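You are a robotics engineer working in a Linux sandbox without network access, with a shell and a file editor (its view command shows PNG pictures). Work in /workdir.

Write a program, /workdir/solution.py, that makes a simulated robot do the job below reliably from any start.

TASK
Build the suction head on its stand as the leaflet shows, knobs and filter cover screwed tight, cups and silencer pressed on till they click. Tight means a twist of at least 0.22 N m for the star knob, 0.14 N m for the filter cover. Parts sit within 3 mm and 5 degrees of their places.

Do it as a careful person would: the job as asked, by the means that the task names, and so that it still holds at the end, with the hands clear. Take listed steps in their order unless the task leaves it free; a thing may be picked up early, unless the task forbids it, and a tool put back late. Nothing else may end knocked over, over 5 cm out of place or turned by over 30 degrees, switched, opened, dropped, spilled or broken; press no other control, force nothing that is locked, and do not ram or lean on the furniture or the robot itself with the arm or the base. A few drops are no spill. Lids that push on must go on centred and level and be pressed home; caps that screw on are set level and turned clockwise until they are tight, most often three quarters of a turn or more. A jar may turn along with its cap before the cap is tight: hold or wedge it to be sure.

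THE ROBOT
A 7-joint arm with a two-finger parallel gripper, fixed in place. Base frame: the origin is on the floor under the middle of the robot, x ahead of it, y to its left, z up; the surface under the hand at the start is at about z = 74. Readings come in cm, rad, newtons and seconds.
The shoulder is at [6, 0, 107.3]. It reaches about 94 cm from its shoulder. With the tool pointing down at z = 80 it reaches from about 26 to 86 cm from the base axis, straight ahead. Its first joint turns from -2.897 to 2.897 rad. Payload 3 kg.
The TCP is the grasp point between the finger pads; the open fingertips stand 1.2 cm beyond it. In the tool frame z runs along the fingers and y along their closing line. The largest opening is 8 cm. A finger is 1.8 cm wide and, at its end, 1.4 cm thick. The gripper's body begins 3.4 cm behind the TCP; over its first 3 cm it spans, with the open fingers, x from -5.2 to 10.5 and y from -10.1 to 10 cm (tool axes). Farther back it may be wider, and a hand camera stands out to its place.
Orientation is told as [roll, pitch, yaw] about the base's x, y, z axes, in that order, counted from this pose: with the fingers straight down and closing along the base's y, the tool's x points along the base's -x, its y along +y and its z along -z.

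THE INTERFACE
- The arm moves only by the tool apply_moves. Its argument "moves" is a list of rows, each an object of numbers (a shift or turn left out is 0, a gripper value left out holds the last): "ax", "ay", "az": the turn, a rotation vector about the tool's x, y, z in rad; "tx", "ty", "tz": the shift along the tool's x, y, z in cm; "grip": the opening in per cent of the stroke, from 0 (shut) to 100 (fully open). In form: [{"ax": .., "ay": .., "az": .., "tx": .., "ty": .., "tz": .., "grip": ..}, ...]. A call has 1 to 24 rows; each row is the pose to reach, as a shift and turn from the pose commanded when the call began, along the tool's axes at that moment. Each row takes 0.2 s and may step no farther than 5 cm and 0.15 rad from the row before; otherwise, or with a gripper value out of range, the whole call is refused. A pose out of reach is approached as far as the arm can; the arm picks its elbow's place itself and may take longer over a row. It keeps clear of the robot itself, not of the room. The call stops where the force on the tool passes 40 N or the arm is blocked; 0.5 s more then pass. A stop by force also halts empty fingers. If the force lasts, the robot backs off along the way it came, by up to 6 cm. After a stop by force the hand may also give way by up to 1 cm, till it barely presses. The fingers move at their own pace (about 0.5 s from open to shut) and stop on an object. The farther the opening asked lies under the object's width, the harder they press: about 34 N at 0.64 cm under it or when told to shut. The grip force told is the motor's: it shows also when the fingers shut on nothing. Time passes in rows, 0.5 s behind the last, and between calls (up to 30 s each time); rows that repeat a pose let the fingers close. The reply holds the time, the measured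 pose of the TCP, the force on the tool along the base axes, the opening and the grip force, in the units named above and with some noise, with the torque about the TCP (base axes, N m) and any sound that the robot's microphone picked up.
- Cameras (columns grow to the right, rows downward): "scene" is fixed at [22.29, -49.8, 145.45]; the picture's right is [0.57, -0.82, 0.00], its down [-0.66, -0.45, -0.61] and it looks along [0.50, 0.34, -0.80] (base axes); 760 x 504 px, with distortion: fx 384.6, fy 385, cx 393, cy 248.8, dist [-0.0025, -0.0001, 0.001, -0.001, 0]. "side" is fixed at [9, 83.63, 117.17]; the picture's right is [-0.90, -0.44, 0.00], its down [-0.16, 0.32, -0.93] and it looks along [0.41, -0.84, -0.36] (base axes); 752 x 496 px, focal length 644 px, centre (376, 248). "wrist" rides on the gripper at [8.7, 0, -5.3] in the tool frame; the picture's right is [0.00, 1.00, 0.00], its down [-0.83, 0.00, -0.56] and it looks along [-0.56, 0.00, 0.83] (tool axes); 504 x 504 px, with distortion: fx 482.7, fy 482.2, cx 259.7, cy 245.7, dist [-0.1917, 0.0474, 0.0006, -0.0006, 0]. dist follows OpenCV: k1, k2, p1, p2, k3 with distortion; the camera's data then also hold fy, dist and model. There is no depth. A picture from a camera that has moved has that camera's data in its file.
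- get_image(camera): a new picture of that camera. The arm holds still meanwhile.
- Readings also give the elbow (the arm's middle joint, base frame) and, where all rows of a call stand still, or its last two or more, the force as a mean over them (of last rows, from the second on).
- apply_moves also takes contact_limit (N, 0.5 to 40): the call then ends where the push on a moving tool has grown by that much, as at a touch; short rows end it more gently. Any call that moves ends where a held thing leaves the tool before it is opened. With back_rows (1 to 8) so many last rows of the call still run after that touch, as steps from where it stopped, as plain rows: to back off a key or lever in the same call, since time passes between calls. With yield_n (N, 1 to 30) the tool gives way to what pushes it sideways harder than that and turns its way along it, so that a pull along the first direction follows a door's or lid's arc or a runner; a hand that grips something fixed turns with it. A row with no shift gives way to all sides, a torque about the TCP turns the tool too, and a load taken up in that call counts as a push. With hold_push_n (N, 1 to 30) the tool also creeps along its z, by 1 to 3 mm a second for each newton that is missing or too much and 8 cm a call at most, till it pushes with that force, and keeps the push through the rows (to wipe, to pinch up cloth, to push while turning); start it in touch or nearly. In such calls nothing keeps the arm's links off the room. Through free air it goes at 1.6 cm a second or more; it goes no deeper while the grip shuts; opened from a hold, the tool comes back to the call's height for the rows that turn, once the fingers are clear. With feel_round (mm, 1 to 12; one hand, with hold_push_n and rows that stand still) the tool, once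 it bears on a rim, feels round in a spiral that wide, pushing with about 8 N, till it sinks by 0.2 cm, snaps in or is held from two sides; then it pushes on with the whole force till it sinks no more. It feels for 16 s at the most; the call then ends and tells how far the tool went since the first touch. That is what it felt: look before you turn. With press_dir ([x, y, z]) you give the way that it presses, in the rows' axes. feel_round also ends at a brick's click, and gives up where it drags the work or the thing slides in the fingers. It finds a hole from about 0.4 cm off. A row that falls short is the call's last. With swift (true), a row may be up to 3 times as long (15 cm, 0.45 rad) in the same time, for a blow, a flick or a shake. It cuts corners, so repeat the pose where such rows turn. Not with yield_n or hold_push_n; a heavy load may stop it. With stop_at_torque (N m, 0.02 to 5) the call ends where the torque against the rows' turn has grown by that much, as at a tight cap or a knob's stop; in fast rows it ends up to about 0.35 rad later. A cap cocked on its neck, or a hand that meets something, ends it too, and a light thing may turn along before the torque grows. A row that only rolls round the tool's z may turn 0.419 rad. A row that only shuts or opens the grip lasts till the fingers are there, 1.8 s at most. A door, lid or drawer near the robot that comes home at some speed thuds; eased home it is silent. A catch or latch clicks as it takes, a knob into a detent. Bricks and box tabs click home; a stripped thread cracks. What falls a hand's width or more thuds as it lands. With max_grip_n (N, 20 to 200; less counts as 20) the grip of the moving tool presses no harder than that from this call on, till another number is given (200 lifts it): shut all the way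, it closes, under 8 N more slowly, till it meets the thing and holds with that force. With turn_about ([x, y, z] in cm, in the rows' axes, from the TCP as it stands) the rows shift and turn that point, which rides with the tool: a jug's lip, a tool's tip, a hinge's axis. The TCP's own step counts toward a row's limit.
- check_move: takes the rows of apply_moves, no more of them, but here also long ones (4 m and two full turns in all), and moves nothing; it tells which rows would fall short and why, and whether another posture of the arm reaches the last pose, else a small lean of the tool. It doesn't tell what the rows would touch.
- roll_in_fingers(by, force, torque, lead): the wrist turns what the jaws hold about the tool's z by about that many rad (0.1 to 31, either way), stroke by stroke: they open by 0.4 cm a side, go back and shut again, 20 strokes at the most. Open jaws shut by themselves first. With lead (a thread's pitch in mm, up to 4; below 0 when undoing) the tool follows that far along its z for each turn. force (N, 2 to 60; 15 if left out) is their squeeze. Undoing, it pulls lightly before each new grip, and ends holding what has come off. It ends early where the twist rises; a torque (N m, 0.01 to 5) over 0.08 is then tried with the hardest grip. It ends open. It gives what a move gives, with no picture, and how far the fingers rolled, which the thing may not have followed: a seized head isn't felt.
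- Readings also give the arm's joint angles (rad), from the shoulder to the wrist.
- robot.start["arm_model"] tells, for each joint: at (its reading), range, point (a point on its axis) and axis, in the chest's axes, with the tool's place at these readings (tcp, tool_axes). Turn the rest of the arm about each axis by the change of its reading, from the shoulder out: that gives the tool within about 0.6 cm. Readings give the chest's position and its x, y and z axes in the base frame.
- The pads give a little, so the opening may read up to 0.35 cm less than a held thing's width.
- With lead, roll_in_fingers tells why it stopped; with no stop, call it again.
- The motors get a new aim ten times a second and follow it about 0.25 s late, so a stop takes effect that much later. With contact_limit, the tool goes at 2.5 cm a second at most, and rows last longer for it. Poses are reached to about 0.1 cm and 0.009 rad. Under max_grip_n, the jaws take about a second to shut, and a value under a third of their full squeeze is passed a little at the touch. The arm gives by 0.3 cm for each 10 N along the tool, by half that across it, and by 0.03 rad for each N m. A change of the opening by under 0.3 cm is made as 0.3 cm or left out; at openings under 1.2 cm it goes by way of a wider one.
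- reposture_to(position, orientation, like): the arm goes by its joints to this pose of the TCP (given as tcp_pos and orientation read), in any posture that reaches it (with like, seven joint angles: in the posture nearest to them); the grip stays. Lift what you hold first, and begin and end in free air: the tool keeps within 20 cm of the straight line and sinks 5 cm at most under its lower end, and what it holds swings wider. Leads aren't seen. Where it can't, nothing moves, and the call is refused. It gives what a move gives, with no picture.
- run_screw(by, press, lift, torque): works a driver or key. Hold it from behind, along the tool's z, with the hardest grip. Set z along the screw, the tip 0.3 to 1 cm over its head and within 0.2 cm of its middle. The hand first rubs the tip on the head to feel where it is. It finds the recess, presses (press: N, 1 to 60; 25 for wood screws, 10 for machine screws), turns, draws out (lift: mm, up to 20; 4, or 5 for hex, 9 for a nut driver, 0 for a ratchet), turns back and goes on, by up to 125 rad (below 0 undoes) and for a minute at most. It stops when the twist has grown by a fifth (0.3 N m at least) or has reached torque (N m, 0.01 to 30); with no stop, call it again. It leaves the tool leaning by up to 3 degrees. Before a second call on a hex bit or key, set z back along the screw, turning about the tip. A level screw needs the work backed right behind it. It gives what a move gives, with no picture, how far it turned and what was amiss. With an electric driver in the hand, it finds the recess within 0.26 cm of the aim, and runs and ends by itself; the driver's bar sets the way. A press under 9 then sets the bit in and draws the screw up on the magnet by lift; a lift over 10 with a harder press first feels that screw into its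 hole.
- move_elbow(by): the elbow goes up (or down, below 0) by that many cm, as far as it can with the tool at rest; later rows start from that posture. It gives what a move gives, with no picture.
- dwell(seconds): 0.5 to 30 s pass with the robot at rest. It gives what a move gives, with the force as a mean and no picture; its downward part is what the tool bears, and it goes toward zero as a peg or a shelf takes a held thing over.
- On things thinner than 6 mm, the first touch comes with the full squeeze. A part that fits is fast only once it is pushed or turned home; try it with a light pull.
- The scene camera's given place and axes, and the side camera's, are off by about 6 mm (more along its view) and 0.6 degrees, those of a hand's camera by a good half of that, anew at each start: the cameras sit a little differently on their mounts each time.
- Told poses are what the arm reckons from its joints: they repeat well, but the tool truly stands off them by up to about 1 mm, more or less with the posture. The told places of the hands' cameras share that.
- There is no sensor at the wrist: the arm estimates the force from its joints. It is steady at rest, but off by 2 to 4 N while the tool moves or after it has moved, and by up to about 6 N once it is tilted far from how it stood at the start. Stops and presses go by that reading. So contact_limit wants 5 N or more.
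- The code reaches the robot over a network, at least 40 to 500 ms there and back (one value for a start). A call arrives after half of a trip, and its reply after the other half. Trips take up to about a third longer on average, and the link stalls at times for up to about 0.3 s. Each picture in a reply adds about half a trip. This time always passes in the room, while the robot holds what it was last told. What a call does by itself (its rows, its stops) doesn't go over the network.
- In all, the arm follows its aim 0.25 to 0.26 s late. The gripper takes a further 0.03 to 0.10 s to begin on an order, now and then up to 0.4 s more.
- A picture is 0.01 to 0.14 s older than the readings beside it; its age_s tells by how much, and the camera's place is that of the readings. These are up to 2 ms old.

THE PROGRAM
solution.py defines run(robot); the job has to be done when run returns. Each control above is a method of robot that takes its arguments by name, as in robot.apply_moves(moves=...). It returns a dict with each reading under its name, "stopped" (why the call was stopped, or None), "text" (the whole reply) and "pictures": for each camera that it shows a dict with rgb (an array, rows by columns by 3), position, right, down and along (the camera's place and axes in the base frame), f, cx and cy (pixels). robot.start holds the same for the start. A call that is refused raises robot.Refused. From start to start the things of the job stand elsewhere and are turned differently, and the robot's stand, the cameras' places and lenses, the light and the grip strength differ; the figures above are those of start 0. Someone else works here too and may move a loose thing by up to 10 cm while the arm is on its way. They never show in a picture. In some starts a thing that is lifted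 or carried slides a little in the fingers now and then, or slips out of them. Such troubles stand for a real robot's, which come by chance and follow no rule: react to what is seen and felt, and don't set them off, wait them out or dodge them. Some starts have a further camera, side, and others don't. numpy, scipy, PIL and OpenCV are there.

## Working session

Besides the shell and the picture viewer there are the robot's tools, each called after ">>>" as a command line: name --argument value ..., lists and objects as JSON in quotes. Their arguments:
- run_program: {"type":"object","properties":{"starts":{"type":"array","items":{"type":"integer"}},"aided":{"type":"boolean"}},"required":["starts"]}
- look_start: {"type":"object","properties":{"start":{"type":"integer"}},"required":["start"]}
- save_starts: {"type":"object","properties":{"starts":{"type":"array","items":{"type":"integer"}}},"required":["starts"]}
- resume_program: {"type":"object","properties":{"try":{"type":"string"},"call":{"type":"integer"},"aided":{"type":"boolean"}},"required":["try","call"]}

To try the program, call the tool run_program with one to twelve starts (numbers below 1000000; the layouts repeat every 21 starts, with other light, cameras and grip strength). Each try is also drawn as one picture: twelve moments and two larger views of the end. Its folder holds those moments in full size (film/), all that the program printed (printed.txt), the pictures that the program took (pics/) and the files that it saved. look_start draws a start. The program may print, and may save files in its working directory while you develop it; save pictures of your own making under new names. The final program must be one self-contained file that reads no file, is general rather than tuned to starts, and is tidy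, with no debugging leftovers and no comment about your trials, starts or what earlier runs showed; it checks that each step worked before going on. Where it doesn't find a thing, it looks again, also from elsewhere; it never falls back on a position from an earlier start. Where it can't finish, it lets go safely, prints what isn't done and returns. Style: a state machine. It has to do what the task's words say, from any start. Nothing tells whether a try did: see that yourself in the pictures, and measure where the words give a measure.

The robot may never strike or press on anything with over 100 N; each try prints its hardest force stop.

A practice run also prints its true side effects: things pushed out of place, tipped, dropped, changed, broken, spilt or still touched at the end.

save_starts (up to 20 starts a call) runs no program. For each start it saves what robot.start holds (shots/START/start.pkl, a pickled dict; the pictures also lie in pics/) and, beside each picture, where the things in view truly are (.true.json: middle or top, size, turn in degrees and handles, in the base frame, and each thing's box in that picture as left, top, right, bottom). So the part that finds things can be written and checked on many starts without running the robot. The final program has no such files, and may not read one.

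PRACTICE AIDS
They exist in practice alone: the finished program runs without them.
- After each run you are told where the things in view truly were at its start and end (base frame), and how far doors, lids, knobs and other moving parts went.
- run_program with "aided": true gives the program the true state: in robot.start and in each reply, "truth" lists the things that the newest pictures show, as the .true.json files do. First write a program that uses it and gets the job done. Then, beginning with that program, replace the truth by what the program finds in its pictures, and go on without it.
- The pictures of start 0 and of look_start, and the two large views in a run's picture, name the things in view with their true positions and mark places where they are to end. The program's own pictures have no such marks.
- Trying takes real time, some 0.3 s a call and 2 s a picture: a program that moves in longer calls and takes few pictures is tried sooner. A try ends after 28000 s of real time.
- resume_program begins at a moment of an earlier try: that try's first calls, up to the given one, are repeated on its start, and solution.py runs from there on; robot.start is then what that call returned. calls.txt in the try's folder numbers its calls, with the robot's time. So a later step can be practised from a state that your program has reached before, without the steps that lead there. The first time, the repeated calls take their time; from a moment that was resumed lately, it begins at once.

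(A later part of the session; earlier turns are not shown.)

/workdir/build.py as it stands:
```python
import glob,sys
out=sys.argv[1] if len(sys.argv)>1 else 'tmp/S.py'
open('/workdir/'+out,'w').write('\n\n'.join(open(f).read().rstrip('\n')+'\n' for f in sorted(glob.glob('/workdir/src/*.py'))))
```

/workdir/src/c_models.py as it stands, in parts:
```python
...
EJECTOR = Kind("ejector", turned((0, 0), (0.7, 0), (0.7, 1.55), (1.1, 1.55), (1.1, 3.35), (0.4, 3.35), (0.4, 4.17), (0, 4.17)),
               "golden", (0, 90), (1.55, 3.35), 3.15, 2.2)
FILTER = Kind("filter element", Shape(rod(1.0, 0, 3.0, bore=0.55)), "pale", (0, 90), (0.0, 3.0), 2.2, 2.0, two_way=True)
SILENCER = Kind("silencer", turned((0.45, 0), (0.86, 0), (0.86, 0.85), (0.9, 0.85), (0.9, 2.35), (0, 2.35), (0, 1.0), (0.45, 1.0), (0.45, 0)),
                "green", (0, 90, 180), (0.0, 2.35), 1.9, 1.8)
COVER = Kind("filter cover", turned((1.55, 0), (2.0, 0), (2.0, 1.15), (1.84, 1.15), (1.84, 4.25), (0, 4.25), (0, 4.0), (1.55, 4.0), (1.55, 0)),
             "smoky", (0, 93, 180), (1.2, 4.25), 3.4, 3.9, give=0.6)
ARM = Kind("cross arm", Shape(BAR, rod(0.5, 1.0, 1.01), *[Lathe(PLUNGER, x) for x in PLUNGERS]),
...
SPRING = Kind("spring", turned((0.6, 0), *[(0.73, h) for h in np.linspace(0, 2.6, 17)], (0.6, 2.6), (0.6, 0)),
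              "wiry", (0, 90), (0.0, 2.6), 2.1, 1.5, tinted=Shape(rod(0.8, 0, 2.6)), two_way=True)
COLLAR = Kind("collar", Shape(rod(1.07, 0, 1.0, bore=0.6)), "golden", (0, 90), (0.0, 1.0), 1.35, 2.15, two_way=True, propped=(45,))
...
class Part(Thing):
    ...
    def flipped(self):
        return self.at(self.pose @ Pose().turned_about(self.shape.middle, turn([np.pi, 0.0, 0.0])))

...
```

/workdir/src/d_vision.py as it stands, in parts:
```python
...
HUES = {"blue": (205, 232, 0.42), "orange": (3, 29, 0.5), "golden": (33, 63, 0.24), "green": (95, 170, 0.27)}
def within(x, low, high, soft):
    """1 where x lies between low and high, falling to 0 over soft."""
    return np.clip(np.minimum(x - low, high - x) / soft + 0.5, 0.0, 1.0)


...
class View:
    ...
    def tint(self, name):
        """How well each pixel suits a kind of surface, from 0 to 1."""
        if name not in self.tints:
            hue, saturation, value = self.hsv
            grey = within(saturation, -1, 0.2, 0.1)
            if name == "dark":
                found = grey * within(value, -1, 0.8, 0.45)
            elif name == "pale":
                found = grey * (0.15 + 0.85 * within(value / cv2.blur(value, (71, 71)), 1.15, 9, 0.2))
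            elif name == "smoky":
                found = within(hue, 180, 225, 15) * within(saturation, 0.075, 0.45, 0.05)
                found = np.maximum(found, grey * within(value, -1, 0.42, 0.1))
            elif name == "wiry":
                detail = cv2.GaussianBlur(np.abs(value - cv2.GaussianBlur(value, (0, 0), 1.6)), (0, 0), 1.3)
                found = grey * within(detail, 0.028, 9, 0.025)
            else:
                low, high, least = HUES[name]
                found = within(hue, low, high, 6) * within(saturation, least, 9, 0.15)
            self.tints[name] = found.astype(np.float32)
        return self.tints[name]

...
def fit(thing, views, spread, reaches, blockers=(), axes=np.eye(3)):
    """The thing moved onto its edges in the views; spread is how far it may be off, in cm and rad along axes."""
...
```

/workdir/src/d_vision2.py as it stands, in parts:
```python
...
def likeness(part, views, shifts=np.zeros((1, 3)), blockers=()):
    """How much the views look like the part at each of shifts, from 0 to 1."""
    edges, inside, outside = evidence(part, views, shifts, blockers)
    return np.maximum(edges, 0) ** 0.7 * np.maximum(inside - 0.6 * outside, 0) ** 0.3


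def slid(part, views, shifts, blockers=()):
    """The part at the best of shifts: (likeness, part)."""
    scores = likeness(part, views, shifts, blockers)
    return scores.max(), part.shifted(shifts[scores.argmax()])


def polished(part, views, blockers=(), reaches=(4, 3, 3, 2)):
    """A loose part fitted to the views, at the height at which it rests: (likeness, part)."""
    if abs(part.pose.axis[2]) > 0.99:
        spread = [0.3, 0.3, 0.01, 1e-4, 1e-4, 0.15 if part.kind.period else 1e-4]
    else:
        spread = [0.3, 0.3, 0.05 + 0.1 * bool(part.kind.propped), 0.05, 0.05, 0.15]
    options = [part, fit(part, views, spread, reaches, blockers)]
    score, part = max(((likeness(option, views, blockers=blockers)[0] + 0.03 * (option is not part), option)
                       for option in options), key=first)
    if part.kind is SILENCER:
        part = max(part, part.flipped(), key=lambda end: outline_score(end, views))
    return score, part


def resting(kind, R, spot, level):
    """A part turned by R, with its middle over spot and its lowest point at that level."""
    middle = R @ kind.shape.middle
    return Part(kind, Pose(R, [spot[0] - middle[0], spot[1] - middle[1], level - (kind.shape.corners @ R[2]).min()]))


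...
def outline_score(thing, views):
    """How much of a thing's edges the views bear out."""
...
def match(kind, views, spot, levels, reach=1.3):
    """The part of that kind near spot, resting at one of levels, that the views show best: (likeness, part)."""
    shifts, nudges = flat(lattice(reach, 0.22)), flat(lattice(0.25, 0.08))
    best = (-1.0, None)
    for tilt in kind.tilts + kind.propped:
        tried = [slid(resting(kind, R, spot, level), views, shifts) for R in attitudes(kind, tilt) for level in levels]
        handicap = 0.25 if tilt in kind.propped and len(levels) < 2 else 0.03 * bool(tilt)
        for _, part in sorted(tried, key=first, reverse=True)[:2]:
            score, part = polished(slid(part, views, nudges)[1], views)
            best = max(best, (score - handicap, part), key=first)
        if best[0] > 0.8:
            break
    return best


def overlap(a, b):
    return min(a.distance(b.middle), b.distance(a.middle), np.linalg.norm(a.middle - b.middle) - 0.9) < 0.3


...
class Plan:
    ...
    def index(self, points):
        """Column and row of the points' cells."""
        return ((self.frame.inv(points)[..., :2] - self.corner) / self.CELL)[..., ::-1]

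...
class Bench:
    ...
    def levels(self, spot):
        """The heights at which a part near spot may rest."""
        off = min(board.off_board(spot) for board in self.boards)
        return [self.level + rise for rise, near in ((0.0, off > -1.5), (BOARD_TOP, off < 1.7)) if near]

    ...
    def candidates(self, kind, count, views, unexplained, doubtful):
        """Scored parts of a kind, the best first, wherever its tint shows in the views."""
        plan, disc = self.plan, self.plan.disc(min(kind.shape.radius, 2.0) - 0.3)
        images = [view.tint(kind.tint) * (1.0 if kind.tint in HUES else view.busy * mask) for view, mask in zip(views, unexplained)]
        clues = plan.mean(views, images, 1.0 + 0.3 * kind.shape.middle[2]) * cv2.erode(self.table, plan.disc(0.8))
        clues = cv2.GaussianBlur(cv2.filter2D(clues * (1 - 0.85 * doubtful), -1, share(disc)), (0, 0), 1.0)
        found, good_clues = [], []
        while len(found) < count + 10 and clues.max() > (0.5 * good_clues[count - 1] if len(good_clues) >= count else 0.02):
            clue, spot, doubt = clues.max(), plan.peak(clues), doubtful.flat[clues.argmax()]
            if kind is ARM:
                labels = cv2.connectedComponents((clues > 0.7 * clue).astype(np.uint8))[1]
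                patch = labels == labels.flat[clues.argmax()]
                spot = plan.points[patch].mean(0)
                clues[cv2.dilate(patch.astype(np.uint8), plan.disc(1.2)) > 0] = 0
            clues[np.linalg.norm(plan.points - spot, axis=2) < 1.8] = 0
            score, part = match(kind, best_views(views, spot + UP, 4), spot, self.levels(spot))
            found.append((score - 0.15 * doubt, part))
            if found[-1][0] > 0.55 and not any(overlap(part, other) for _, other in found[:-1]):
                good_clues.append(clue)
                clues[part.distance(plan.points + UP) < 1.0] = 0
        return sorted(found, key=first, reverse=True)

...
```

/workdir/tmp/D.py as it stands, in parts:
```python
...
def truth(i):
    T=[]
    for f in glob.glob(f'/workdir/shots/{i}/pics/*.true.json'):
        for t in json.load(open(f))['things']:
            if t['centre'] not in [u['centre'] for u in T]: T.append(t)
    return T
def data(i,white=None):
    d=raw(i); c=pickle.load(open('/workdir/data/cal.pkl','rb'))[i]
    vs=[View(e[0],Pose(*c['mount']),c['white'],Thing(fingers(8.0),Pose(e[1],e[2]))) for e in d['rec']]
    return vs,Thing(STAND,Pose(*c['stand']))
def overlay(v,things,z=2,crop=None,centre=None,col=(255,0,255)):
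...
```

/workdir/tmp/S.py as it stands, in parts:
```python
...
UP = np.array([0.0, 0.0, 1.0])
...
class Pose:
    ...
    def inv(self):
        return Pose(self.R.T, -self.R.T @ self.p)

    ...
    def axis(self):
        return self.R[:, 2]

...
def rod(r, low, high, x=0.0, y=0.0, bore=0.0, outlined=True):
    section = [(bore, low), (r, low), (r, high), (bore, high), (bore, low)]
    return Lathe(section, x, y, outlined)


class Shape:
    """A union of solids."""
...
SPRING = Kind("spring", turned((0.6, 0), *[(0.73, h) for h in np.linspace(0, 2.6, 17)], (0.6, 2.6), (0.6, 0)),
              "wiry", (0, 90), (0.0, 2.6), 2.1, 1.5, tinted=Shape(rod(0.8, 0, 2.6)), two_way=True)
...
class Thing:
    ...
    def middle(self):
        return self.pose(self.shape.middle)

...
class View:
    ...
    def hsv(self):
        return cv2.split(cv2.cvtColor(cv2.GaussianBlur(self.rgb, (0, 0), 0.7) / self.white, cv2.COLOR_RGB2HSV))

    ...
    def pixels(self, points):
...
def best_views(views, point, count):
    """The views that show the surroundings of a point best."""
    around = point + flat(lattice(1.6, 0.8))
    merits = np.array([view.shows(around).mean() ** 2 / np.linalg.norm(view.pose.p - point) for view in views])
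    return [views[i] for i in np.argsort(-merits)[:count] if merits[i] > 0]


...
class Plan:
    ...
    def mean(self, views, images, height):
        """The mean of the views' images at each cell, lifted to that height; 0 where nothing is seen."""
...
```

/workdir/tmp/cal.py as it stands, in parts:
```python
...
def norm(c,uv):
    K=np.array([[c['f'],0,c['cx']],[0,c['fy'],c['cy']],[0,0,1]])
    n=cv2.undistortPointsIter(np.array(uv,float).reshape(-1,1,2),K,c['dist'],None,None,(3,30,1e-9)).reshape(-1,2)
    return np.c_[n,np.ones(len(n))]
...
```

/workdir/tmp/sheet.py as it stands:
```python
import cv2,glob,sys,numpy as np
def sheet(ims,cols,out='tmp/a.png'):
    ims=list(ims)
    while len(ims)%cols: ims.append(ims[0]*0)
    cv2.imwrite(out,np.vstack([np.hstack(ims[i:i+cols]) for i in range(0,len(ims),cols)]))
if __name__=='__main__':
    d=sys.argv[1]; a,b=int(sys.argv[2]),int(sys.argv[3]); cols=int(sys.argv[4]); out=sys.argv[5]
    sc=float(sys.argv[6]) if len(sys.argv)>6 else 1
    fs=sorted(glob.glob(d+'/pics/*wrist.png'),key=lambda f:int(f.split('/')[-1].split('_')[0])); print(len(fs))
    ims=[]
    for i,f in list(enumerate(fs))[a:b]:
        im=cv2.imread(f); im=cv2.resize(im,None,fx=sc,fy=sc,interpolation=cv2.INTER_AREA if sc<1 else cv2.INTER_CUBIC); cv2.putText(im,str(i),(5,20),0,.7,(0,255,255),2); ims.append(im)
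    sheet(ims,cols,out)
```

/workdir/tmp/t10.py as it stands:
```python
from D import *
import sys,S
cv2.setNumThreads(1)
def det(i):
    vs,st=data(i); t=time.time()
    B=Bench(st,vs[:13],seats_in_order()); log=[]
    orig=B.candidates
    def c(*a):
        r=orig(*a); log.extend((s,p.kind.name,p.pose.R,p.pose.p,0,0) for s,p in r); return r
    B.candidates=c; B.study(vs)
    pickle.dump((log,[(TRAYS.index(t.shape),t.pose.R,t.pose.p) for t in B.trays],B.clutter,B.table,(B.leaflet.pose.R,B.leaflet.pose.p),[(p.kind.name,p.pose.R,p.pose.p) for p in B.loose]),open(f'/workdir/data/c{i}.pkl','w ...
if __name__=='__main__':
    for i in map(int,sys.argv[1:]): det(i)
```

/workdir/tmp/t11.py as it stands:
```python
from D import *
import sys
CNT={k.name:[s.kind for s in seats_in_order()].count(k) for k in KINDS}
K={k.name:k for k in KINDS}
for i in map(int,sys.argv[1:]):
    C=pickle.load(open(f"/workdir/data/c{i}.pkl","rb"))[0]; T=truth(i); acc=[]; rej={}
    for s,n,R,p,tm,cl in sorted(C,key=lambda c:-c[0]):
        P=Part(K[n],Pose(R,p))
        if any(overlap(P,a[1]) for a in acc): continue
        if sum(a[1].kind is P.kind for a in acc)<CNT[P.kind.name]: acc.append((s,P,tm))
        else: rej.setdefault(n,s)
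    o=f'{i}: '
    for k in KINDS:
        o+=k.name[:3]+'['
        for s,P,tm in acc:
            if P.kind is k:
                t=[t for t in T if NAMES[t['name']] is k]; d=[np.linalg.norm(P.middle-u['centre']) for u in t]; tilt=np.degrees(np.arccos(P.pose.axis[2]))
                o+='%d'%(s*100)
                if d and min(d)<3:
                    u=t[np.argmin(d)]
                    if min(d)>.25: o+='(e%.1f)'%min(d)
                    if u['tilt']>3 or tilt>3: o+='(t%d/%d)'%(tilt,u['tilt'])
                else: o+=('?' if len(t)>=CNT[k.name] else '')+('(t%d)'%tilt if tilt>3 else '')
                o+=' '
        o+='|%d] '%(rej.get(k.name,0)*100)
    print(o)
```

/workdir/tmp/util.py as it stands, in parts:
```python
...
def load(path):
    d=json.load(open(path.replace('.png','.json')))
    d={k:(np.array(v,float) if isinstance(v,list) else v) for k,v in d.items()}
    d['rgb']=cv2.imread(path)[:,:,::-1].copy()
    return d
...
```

View /workdir/tmp/a.png

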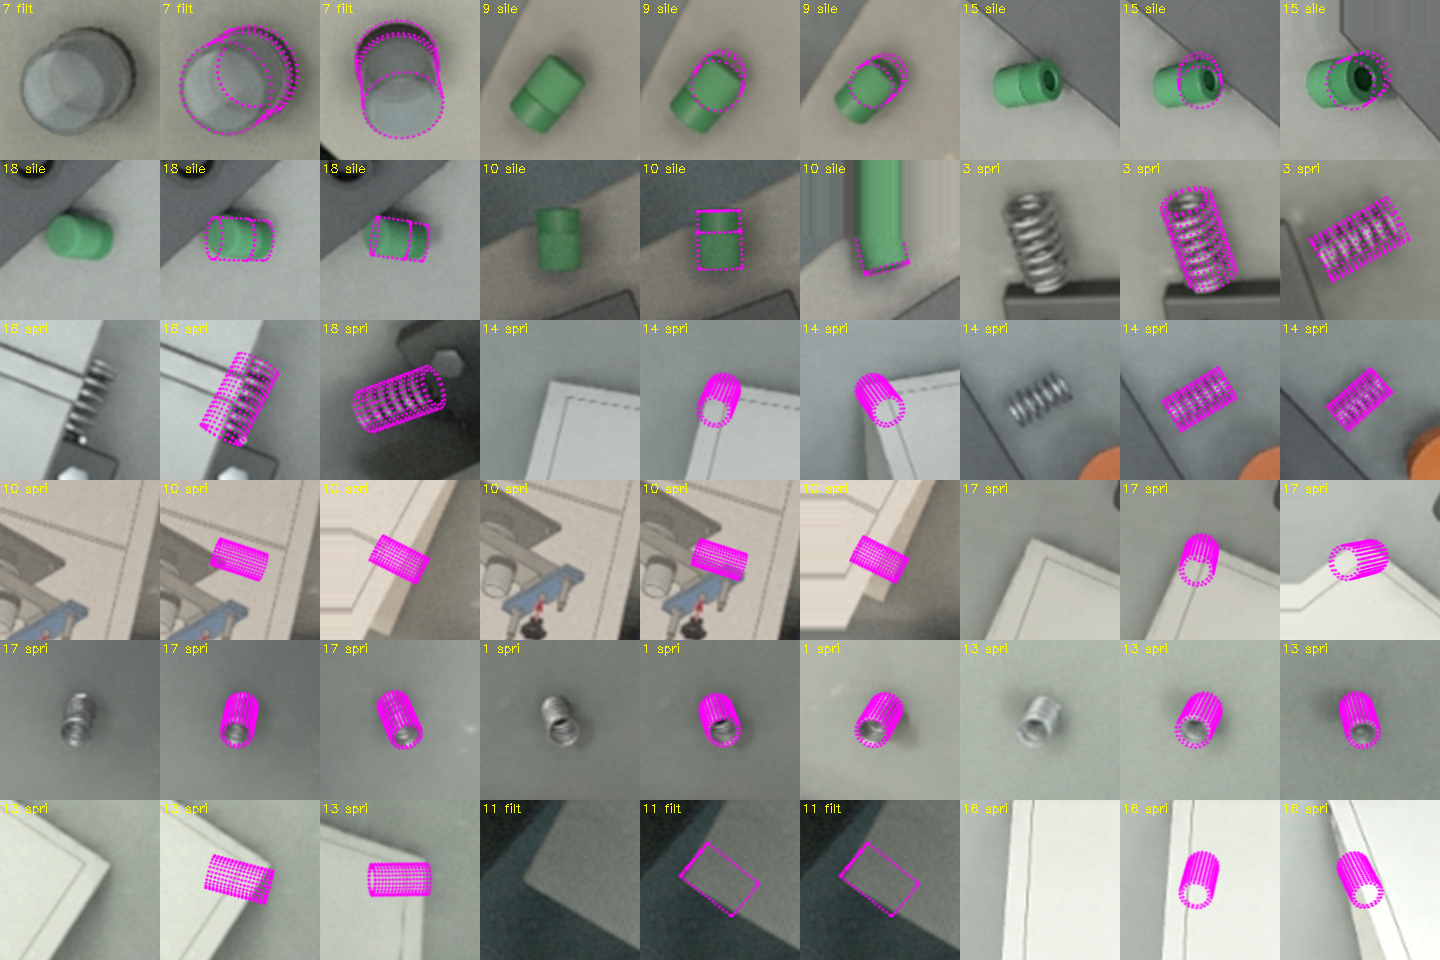

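```bash
cd /workdir; python3 - <<'E'
p='src/d_vision.py'; s=open(p).read()
a=s.index("HUES = "); b=s.index("\n",a)
s=s[:a]+'''COLOURS = {  # the range of hue, and that of saturation
    "blue": (205, 232, 0.42, 2.0), "orange": (3, 29, 0.5, 2.0), "golden": (33, 63, 0.24, 2.0),
    "green": (95, 170, 0.27, 2.0), "smoky": (175, 228, 0.075, 0.42)}'''+s[b:]
a=s.index('            elif name == "smoky":'); b=s.index('            elif name == "wiry":')
s=s[:a]+s[b:]
s=s.replace('''                low, high, least = HUES[name]
                found = within(hue, low, high, 6) * within(saturation, least, 9, 0.15)''','''                low, high, least, most = COLOURS[name]
                found = within(hue, low, high, 6) * within(saturation, least, most, min(0.6 * least, 0.15))''')
open(p,'w').write(s)
p='src/c_models.py'; s=open(p).read()
s=s.replace('(1.2, 4.25), 3.4, 3.9, give=0.6)','(1.2, 4.25), 3.4, 3.9, give=0.6, tinted=Shape(rod(1.84, 2.0, 4.25)))')
s=s.replace('"golden", (0, 90), (1.55, 3.35), 3.15, 2.2)','"golden", (0, 90), (1.55, 3.35), 3.15, 2.2, propped=(70, 110))')
s=s.replace('(0.0, 3.0), 2.2, 2.0, two_way=True)','(0.0, 3.0), 2.2, 2.0, two_way=True, propped=(68,))')
s=s.replace('(0.0, 2.35), 1.9, 1.8)','(0.0, 2.35), 1.9, 1.8, propped=(62, 118))')
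s=s.replace('tinted=Shape(rod(0.8, 0, 2.6)), two_way=True)','tinted=Shape(rod(0.8, 0, 2.6)), two_way=True, propped=(65,))')
open(p,'w').write(s)
p='src/d_vision2.py'; s=open(p).read()
s=s.replace("    return np.maximum(edges, 0) ** 0.7 * np.maximum(inside - 0.6 * outside, 0) ** 0.3","""    weight = 0.6 if part.kind.tint in COLOURS and part.kind is not COVER else 0.3
    return np.maximum(edges, 0) ** (1 - weight) * np.maximum(inside - 0.6 * outside, 0) ** weight""")
a=s.index("def polished"); b=s.index("def resting")
s=s[:a]+'''def polished(part, views, blockers=(), propped=False):
    """A loose part fitted to the views, at its present tilt and height unless it is propped up: (likeness, part)."""
    standing = abs(part.pose.axis[2]) > 0.99
    spread = [0.3, 0.3, 0.15, 0.15, 0.15] if propped else [0.3, 0.3, 0.01, 1e-4, 1e-4]
    fitted = fit(part, views, spread + [1e-4 if standing and part.shape.round else 0.15], (4, 3, 3, 2), blockers)
    score, rough = (likeness(option, views, blockers=blockers)[0] for option in (fitted, part))
    score, part = (score, fitted) if score > rough - 0.06 else (rough, part)
    if part.kind is SILENCER:
        part = max(part, part.flipped(), key=lambda end: outline_score(end, views))
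    return score, part


'''+s[b:]
a=s.index("    for tilt in kind.tilts + kind.propped:"); b=s.index("def overlap")
s=s[:a]+'''    for tilt in kind.tilts + kind.propped * (len(levels) > 1):
        propped = tilt in kind.propped
        tried = [slid(resting(kind, R, spot, level), views, shifts)
                 for R in attitudes(kind, tilt) for level in (levels[:1] if propped else levels)]
        for _, part in sorted(tried, key=first, reverse=True)[:2]:
            score, part = polished(slid(part, views, nudges)[1], views, propped=propped)
            best = max(best, (score - 0.02 * bool(tilt) - 0.03 * propped, part), key=first)
        if best[0] > 0.85:
            break
    return best


'''+s[b:]
s=s.replace("images = [view.tint(kind.tint) * (1.0 if kind.tint in HUES else view.busy * mask) for view, mask in zip(views, unexplained)]",
"images = [view.tint(kind.tint) * mask * (1.0 if kind.tint in COLOURS else view.busy) for view, mask in zip(views, unexplained)]")
open(p,'w').write(s)
E
python3 build.py; cd tmp; export OMP_NUM_THREADS=1 OPENBLAS_NUM_THREADS=1; (python3 t10.py 1 3 5 7 9 11 13 15 17 19 21 & python3 t10.py 2 4 6 8 10 12 14 16 18 20; wait) | tr '\n' ';'; echo; python3 t11.py `seq 1 21`
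```

```text
2 2 20 33 17s;1 2 20 61 20s;4 2 20 51 17s;3 2 20 59 18s;6 2 20 59 14s;5 2 20 41 15s;8 2 20 61 17s;7 2 20 52 20s;10 2 19 74 18s;9 2 20 63 21s;12 2 20 55 18s;11 2 19 70 22s;14 2 19 53 20s;13 2 20 61 19s;16 2 20 61 19s;15 2 20 46 20s;18 2 20 59 19s;20 2 20 52 19s;17 2 19 60 24s;19 2 20 56 16s;21 2 20 40 16s;
1: cro[81 73 |14] cup[90 90 90 90 |51] sil[79(t90) |0] eje[88 |0] col[87 87 86 86 |0] fil[71 |0] sta[79 75 |26] fil[67 |30] spr[72 64 53 43 |11] 
2: cro[86 83 |17] cup[90 87 84 80(t59/59) |0] sil[76(t90) |0] eje[88 |0] col[89 88 87 86 |0] fil[66 |0] sta[79 77 |34] fil[80 |0] spr[75 67 66 64 |0] 
3: cro[85 80 |18] cup[89 89 89 87 |0] sil[72(t90) |0] eje[89 |0] col[83 76 72 59 |0] fil[71 |18] sta[82 79 |21] fil[72 |0] spr[73 65 63 42(t90/90) |20] 
4: cro[84 84 |17] cup[91 90 88 85 |0] sil[83(t90) |0] eje[75(t90/91) |0] col[89 87 75 72 |0] fil[70 |29] sta[79 79 |16] fil[61 |28] spr[74 74 69 60 |32] 
5: cro[86 83 |17] cup[91 90 89 89 |0] sil[87(t179) |0] eje[89 |0] col[90 90 89 76 |0] fil[69 |0] sta[81 63 |18] fil[62(t89/90) |0] spr[77 76 76 74 |7] 
6: cro[86 85 |19] cup[91 91 90 88 |0] sil[72(t90) |0] eje[89 |0] col[89 87 87 80 |0] fil[73 |13] sta[78 76 |26] fil[65 |29] spr[73 71 70 51 |32] 
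7: cro[84 83 |16] cup[91 91 89 89 |0] sil[73(t90) |0] eje[88 |39] col[90 90 88 86 |0] fil[46 |15] sta[76 74 |21] fil[70 |42] spr[72 70 68 59 |12] 
8: cro[82 82 |16] cup[89 88 87 86 |0] sil[72(t90) |0] eje[89 |0] col[84 83 73(t45/43) 70 |0] fil[74 |16] sta[78 77 |25] fil[60 |30] spr[71 70 66 50 |11] 
9: cro[85 84 |17] cup[90 89 89 86 |41] sil[76(t90) |0] eje[87 |0] col[90 89 88 80 |0] fil[74 |0] sta[81 77 |35] fil[60 |22] spr[71 71 68 63 |10] 
10: cro[85 85 |22] cup[92 90 90 89 |47] sil[67(t90) |0] eje[86 |0] col[88 88 87 82 |0] fil[73 |21] sta[77 76 |21] fil[61 |29] spr[73 63 58 36(e0.5)(t64/90) |15] 
11: cro[85 82 |20] cup[91 89 88 88 |44] sil[88(t179) |0] eje[90 |0] col[89 89 85 85 |0] fil[68 |23] sta[74 70 |23] fil[58 |58] spr[71 69 56 26?(t90) |24] 
12: cro[78 77 |20] cup[90 89 87 85 |51] sil[67(t90) |0] eje[79 |0] col[87 87 72 65 |0] fil[63 |0] sta[74 73 |23] fil[57 |16] spr[64 62 56 54 |13] 
13: cro[83 82(e0.3) |18] cup[91 89 89 88 |0] sil[73(t89) |0] eje[85 |0] col[89 87(e0.3) 85 85 |0] fil[71 |30] sta[81 80 |21] fil[67 |21] spr[68 63(e0.4) 60 44 |32] 
14: cro[84 75 |18] cup[90 88 88 87 |0] sil[73(t90) |0] eje[77(t90/91) |0] col[89 88 77(t46/45) 76(t46/45) |0] fil[64 |0] sta[82 75 |32] fil[62 |36] spr[77 61 55 35(e0.8)(t0/90) |17] 
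15: cro[83 83 |17] cup[91 91 88 87 |0] sil[82(t122) |0] eje[91 |0] col[90 90 87 84 |0] fil[74 |0] sta[82 79 |18] fil[63 |28] spr[76 65 60 56 |5] 
16: cro[86 82 |15] cup[91 89 88 81(t59/56) |0] sil[86(t179) |0] eje[84 |0] col[91 87 81 72 |0] fil[73 |17] sta[78 71 |27] fil[74 |28] spr[78 73 70 64 |35] 
17: cro[81 81 |24] cup[89 88 87 87 |59] sil[89(t179) |0] eje[87 |0] col[89 89 88 87 |0] fil[23(t92) |21] sta[75 73 |30] fil[63 |0] spr[71 67 62 44 |19] 
18: cro[87 84 |19] cup[89 88 88 88 |0] sil[74(t61) |0] eje[85 |0] col[90 86 85 78 |0] fil[70 |12] sta[75 71 |27] fil[71 |35] spr[64 62 48 41(t89/90) |14] 
19: cro[89 85 |17] cup[91 91 91 88 |0] sil[88(t179) |0] eje[90 |0] col[89 89 88 88 |0] fil[76 |18] sta[80 68 |22] fil[65 |13] spr[75 68 67 66 |6] 
20: cro[82 81 |17] cup[89 89 88 80(t59/60) |0] sil[90(t179) |0] eje[74(t90/91) |0] col[86 83 78(t89/90) 74 |0] fil[67 |0] sta[78 78 |33] fil[63 |17] spr[72 70 59 48(t89/90) |30] 
21: cro[85 84 |18] cup[90 89 89 89 |0] sil[78(t90) |0] eje[90 |0] col[89 88 83 74 |0] fil[67 |0] sta[75 74 |30] fil[69 |19] spr[78 73 69 60 |0] 
```

```bash
cd /workdir/tmp; cat > t21.py <<'E'
from D import *
ims=[]
def g(f,c): return cv2.cvtColor(cv2.resize(np.clip(cv2.getRectSubPix(f.astype(np.float32),(80,80),tuple(c))*255,0,255).astype(np.uint8),(160,160)),cv2.COLOR_GRAY2BGR)
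for i,k,xy in ((17,COVER,(5.26,-13.98)),(7,COVER,(4.6,-54.6)),(11,SPRING,None),(14,SPRING,(-17.78,22.76)),(10,SPRING,None)):
    vs,st=data(i)
    if xy is None:
        L=pickle.load(open(f'/workdir/data/c{i}.pkl','rb'))[5]
        c=max((t['centre'] for t in truth(i) if t['name']=='plunger spring'),key=lambda c:min(np.linalg.norm(np.array(c)-p) for n,R,p in L if n=='spring')); c=np.array(c); print(i,st.pose.inv(c))
    else: c=st.pose([*xy,k.shape.middle[2]])
    for v in (best_views(vs,c,3)*3)[:3]:
        u=v.pixels(c); ims+=[overlay(v,[],2,160,c),g(v.tint(k.tint),u),g(v.hsv[1]*4 if k is COVER else v.busy,u)]
        if k is COVER: print(i,np.median(v.rgb[v.bare>0],0)/v.white,cv2.getRectSubPix(v.rgb,(5,5),tuple(v.pixels(c+2.1*UP))).mean((0,1))/v.white)
sheet(ims,9,'/workdir/tmp/a.png')
E
python3 t21.py
```

```text
17 [0.94 0.97 0.99] [0.84 0.91 0.98]
17 [1.26 1.28 1.29] [0.85 0.93 1.01]
17 [0.98 1.01 1.03] [0.83 0.92 1.  ]
7 [0.97 0.97 0.93] [0.89 0.96 0.99]
7 [1.1  1.09 1.04] [0.82 0.93 0.97]
7 [1.06 1.06 1.02] [0.37 0.4  0.39]
11 [ 5.04 -4.71  2.44]
10 [-0.97 40.75  0.74]
```

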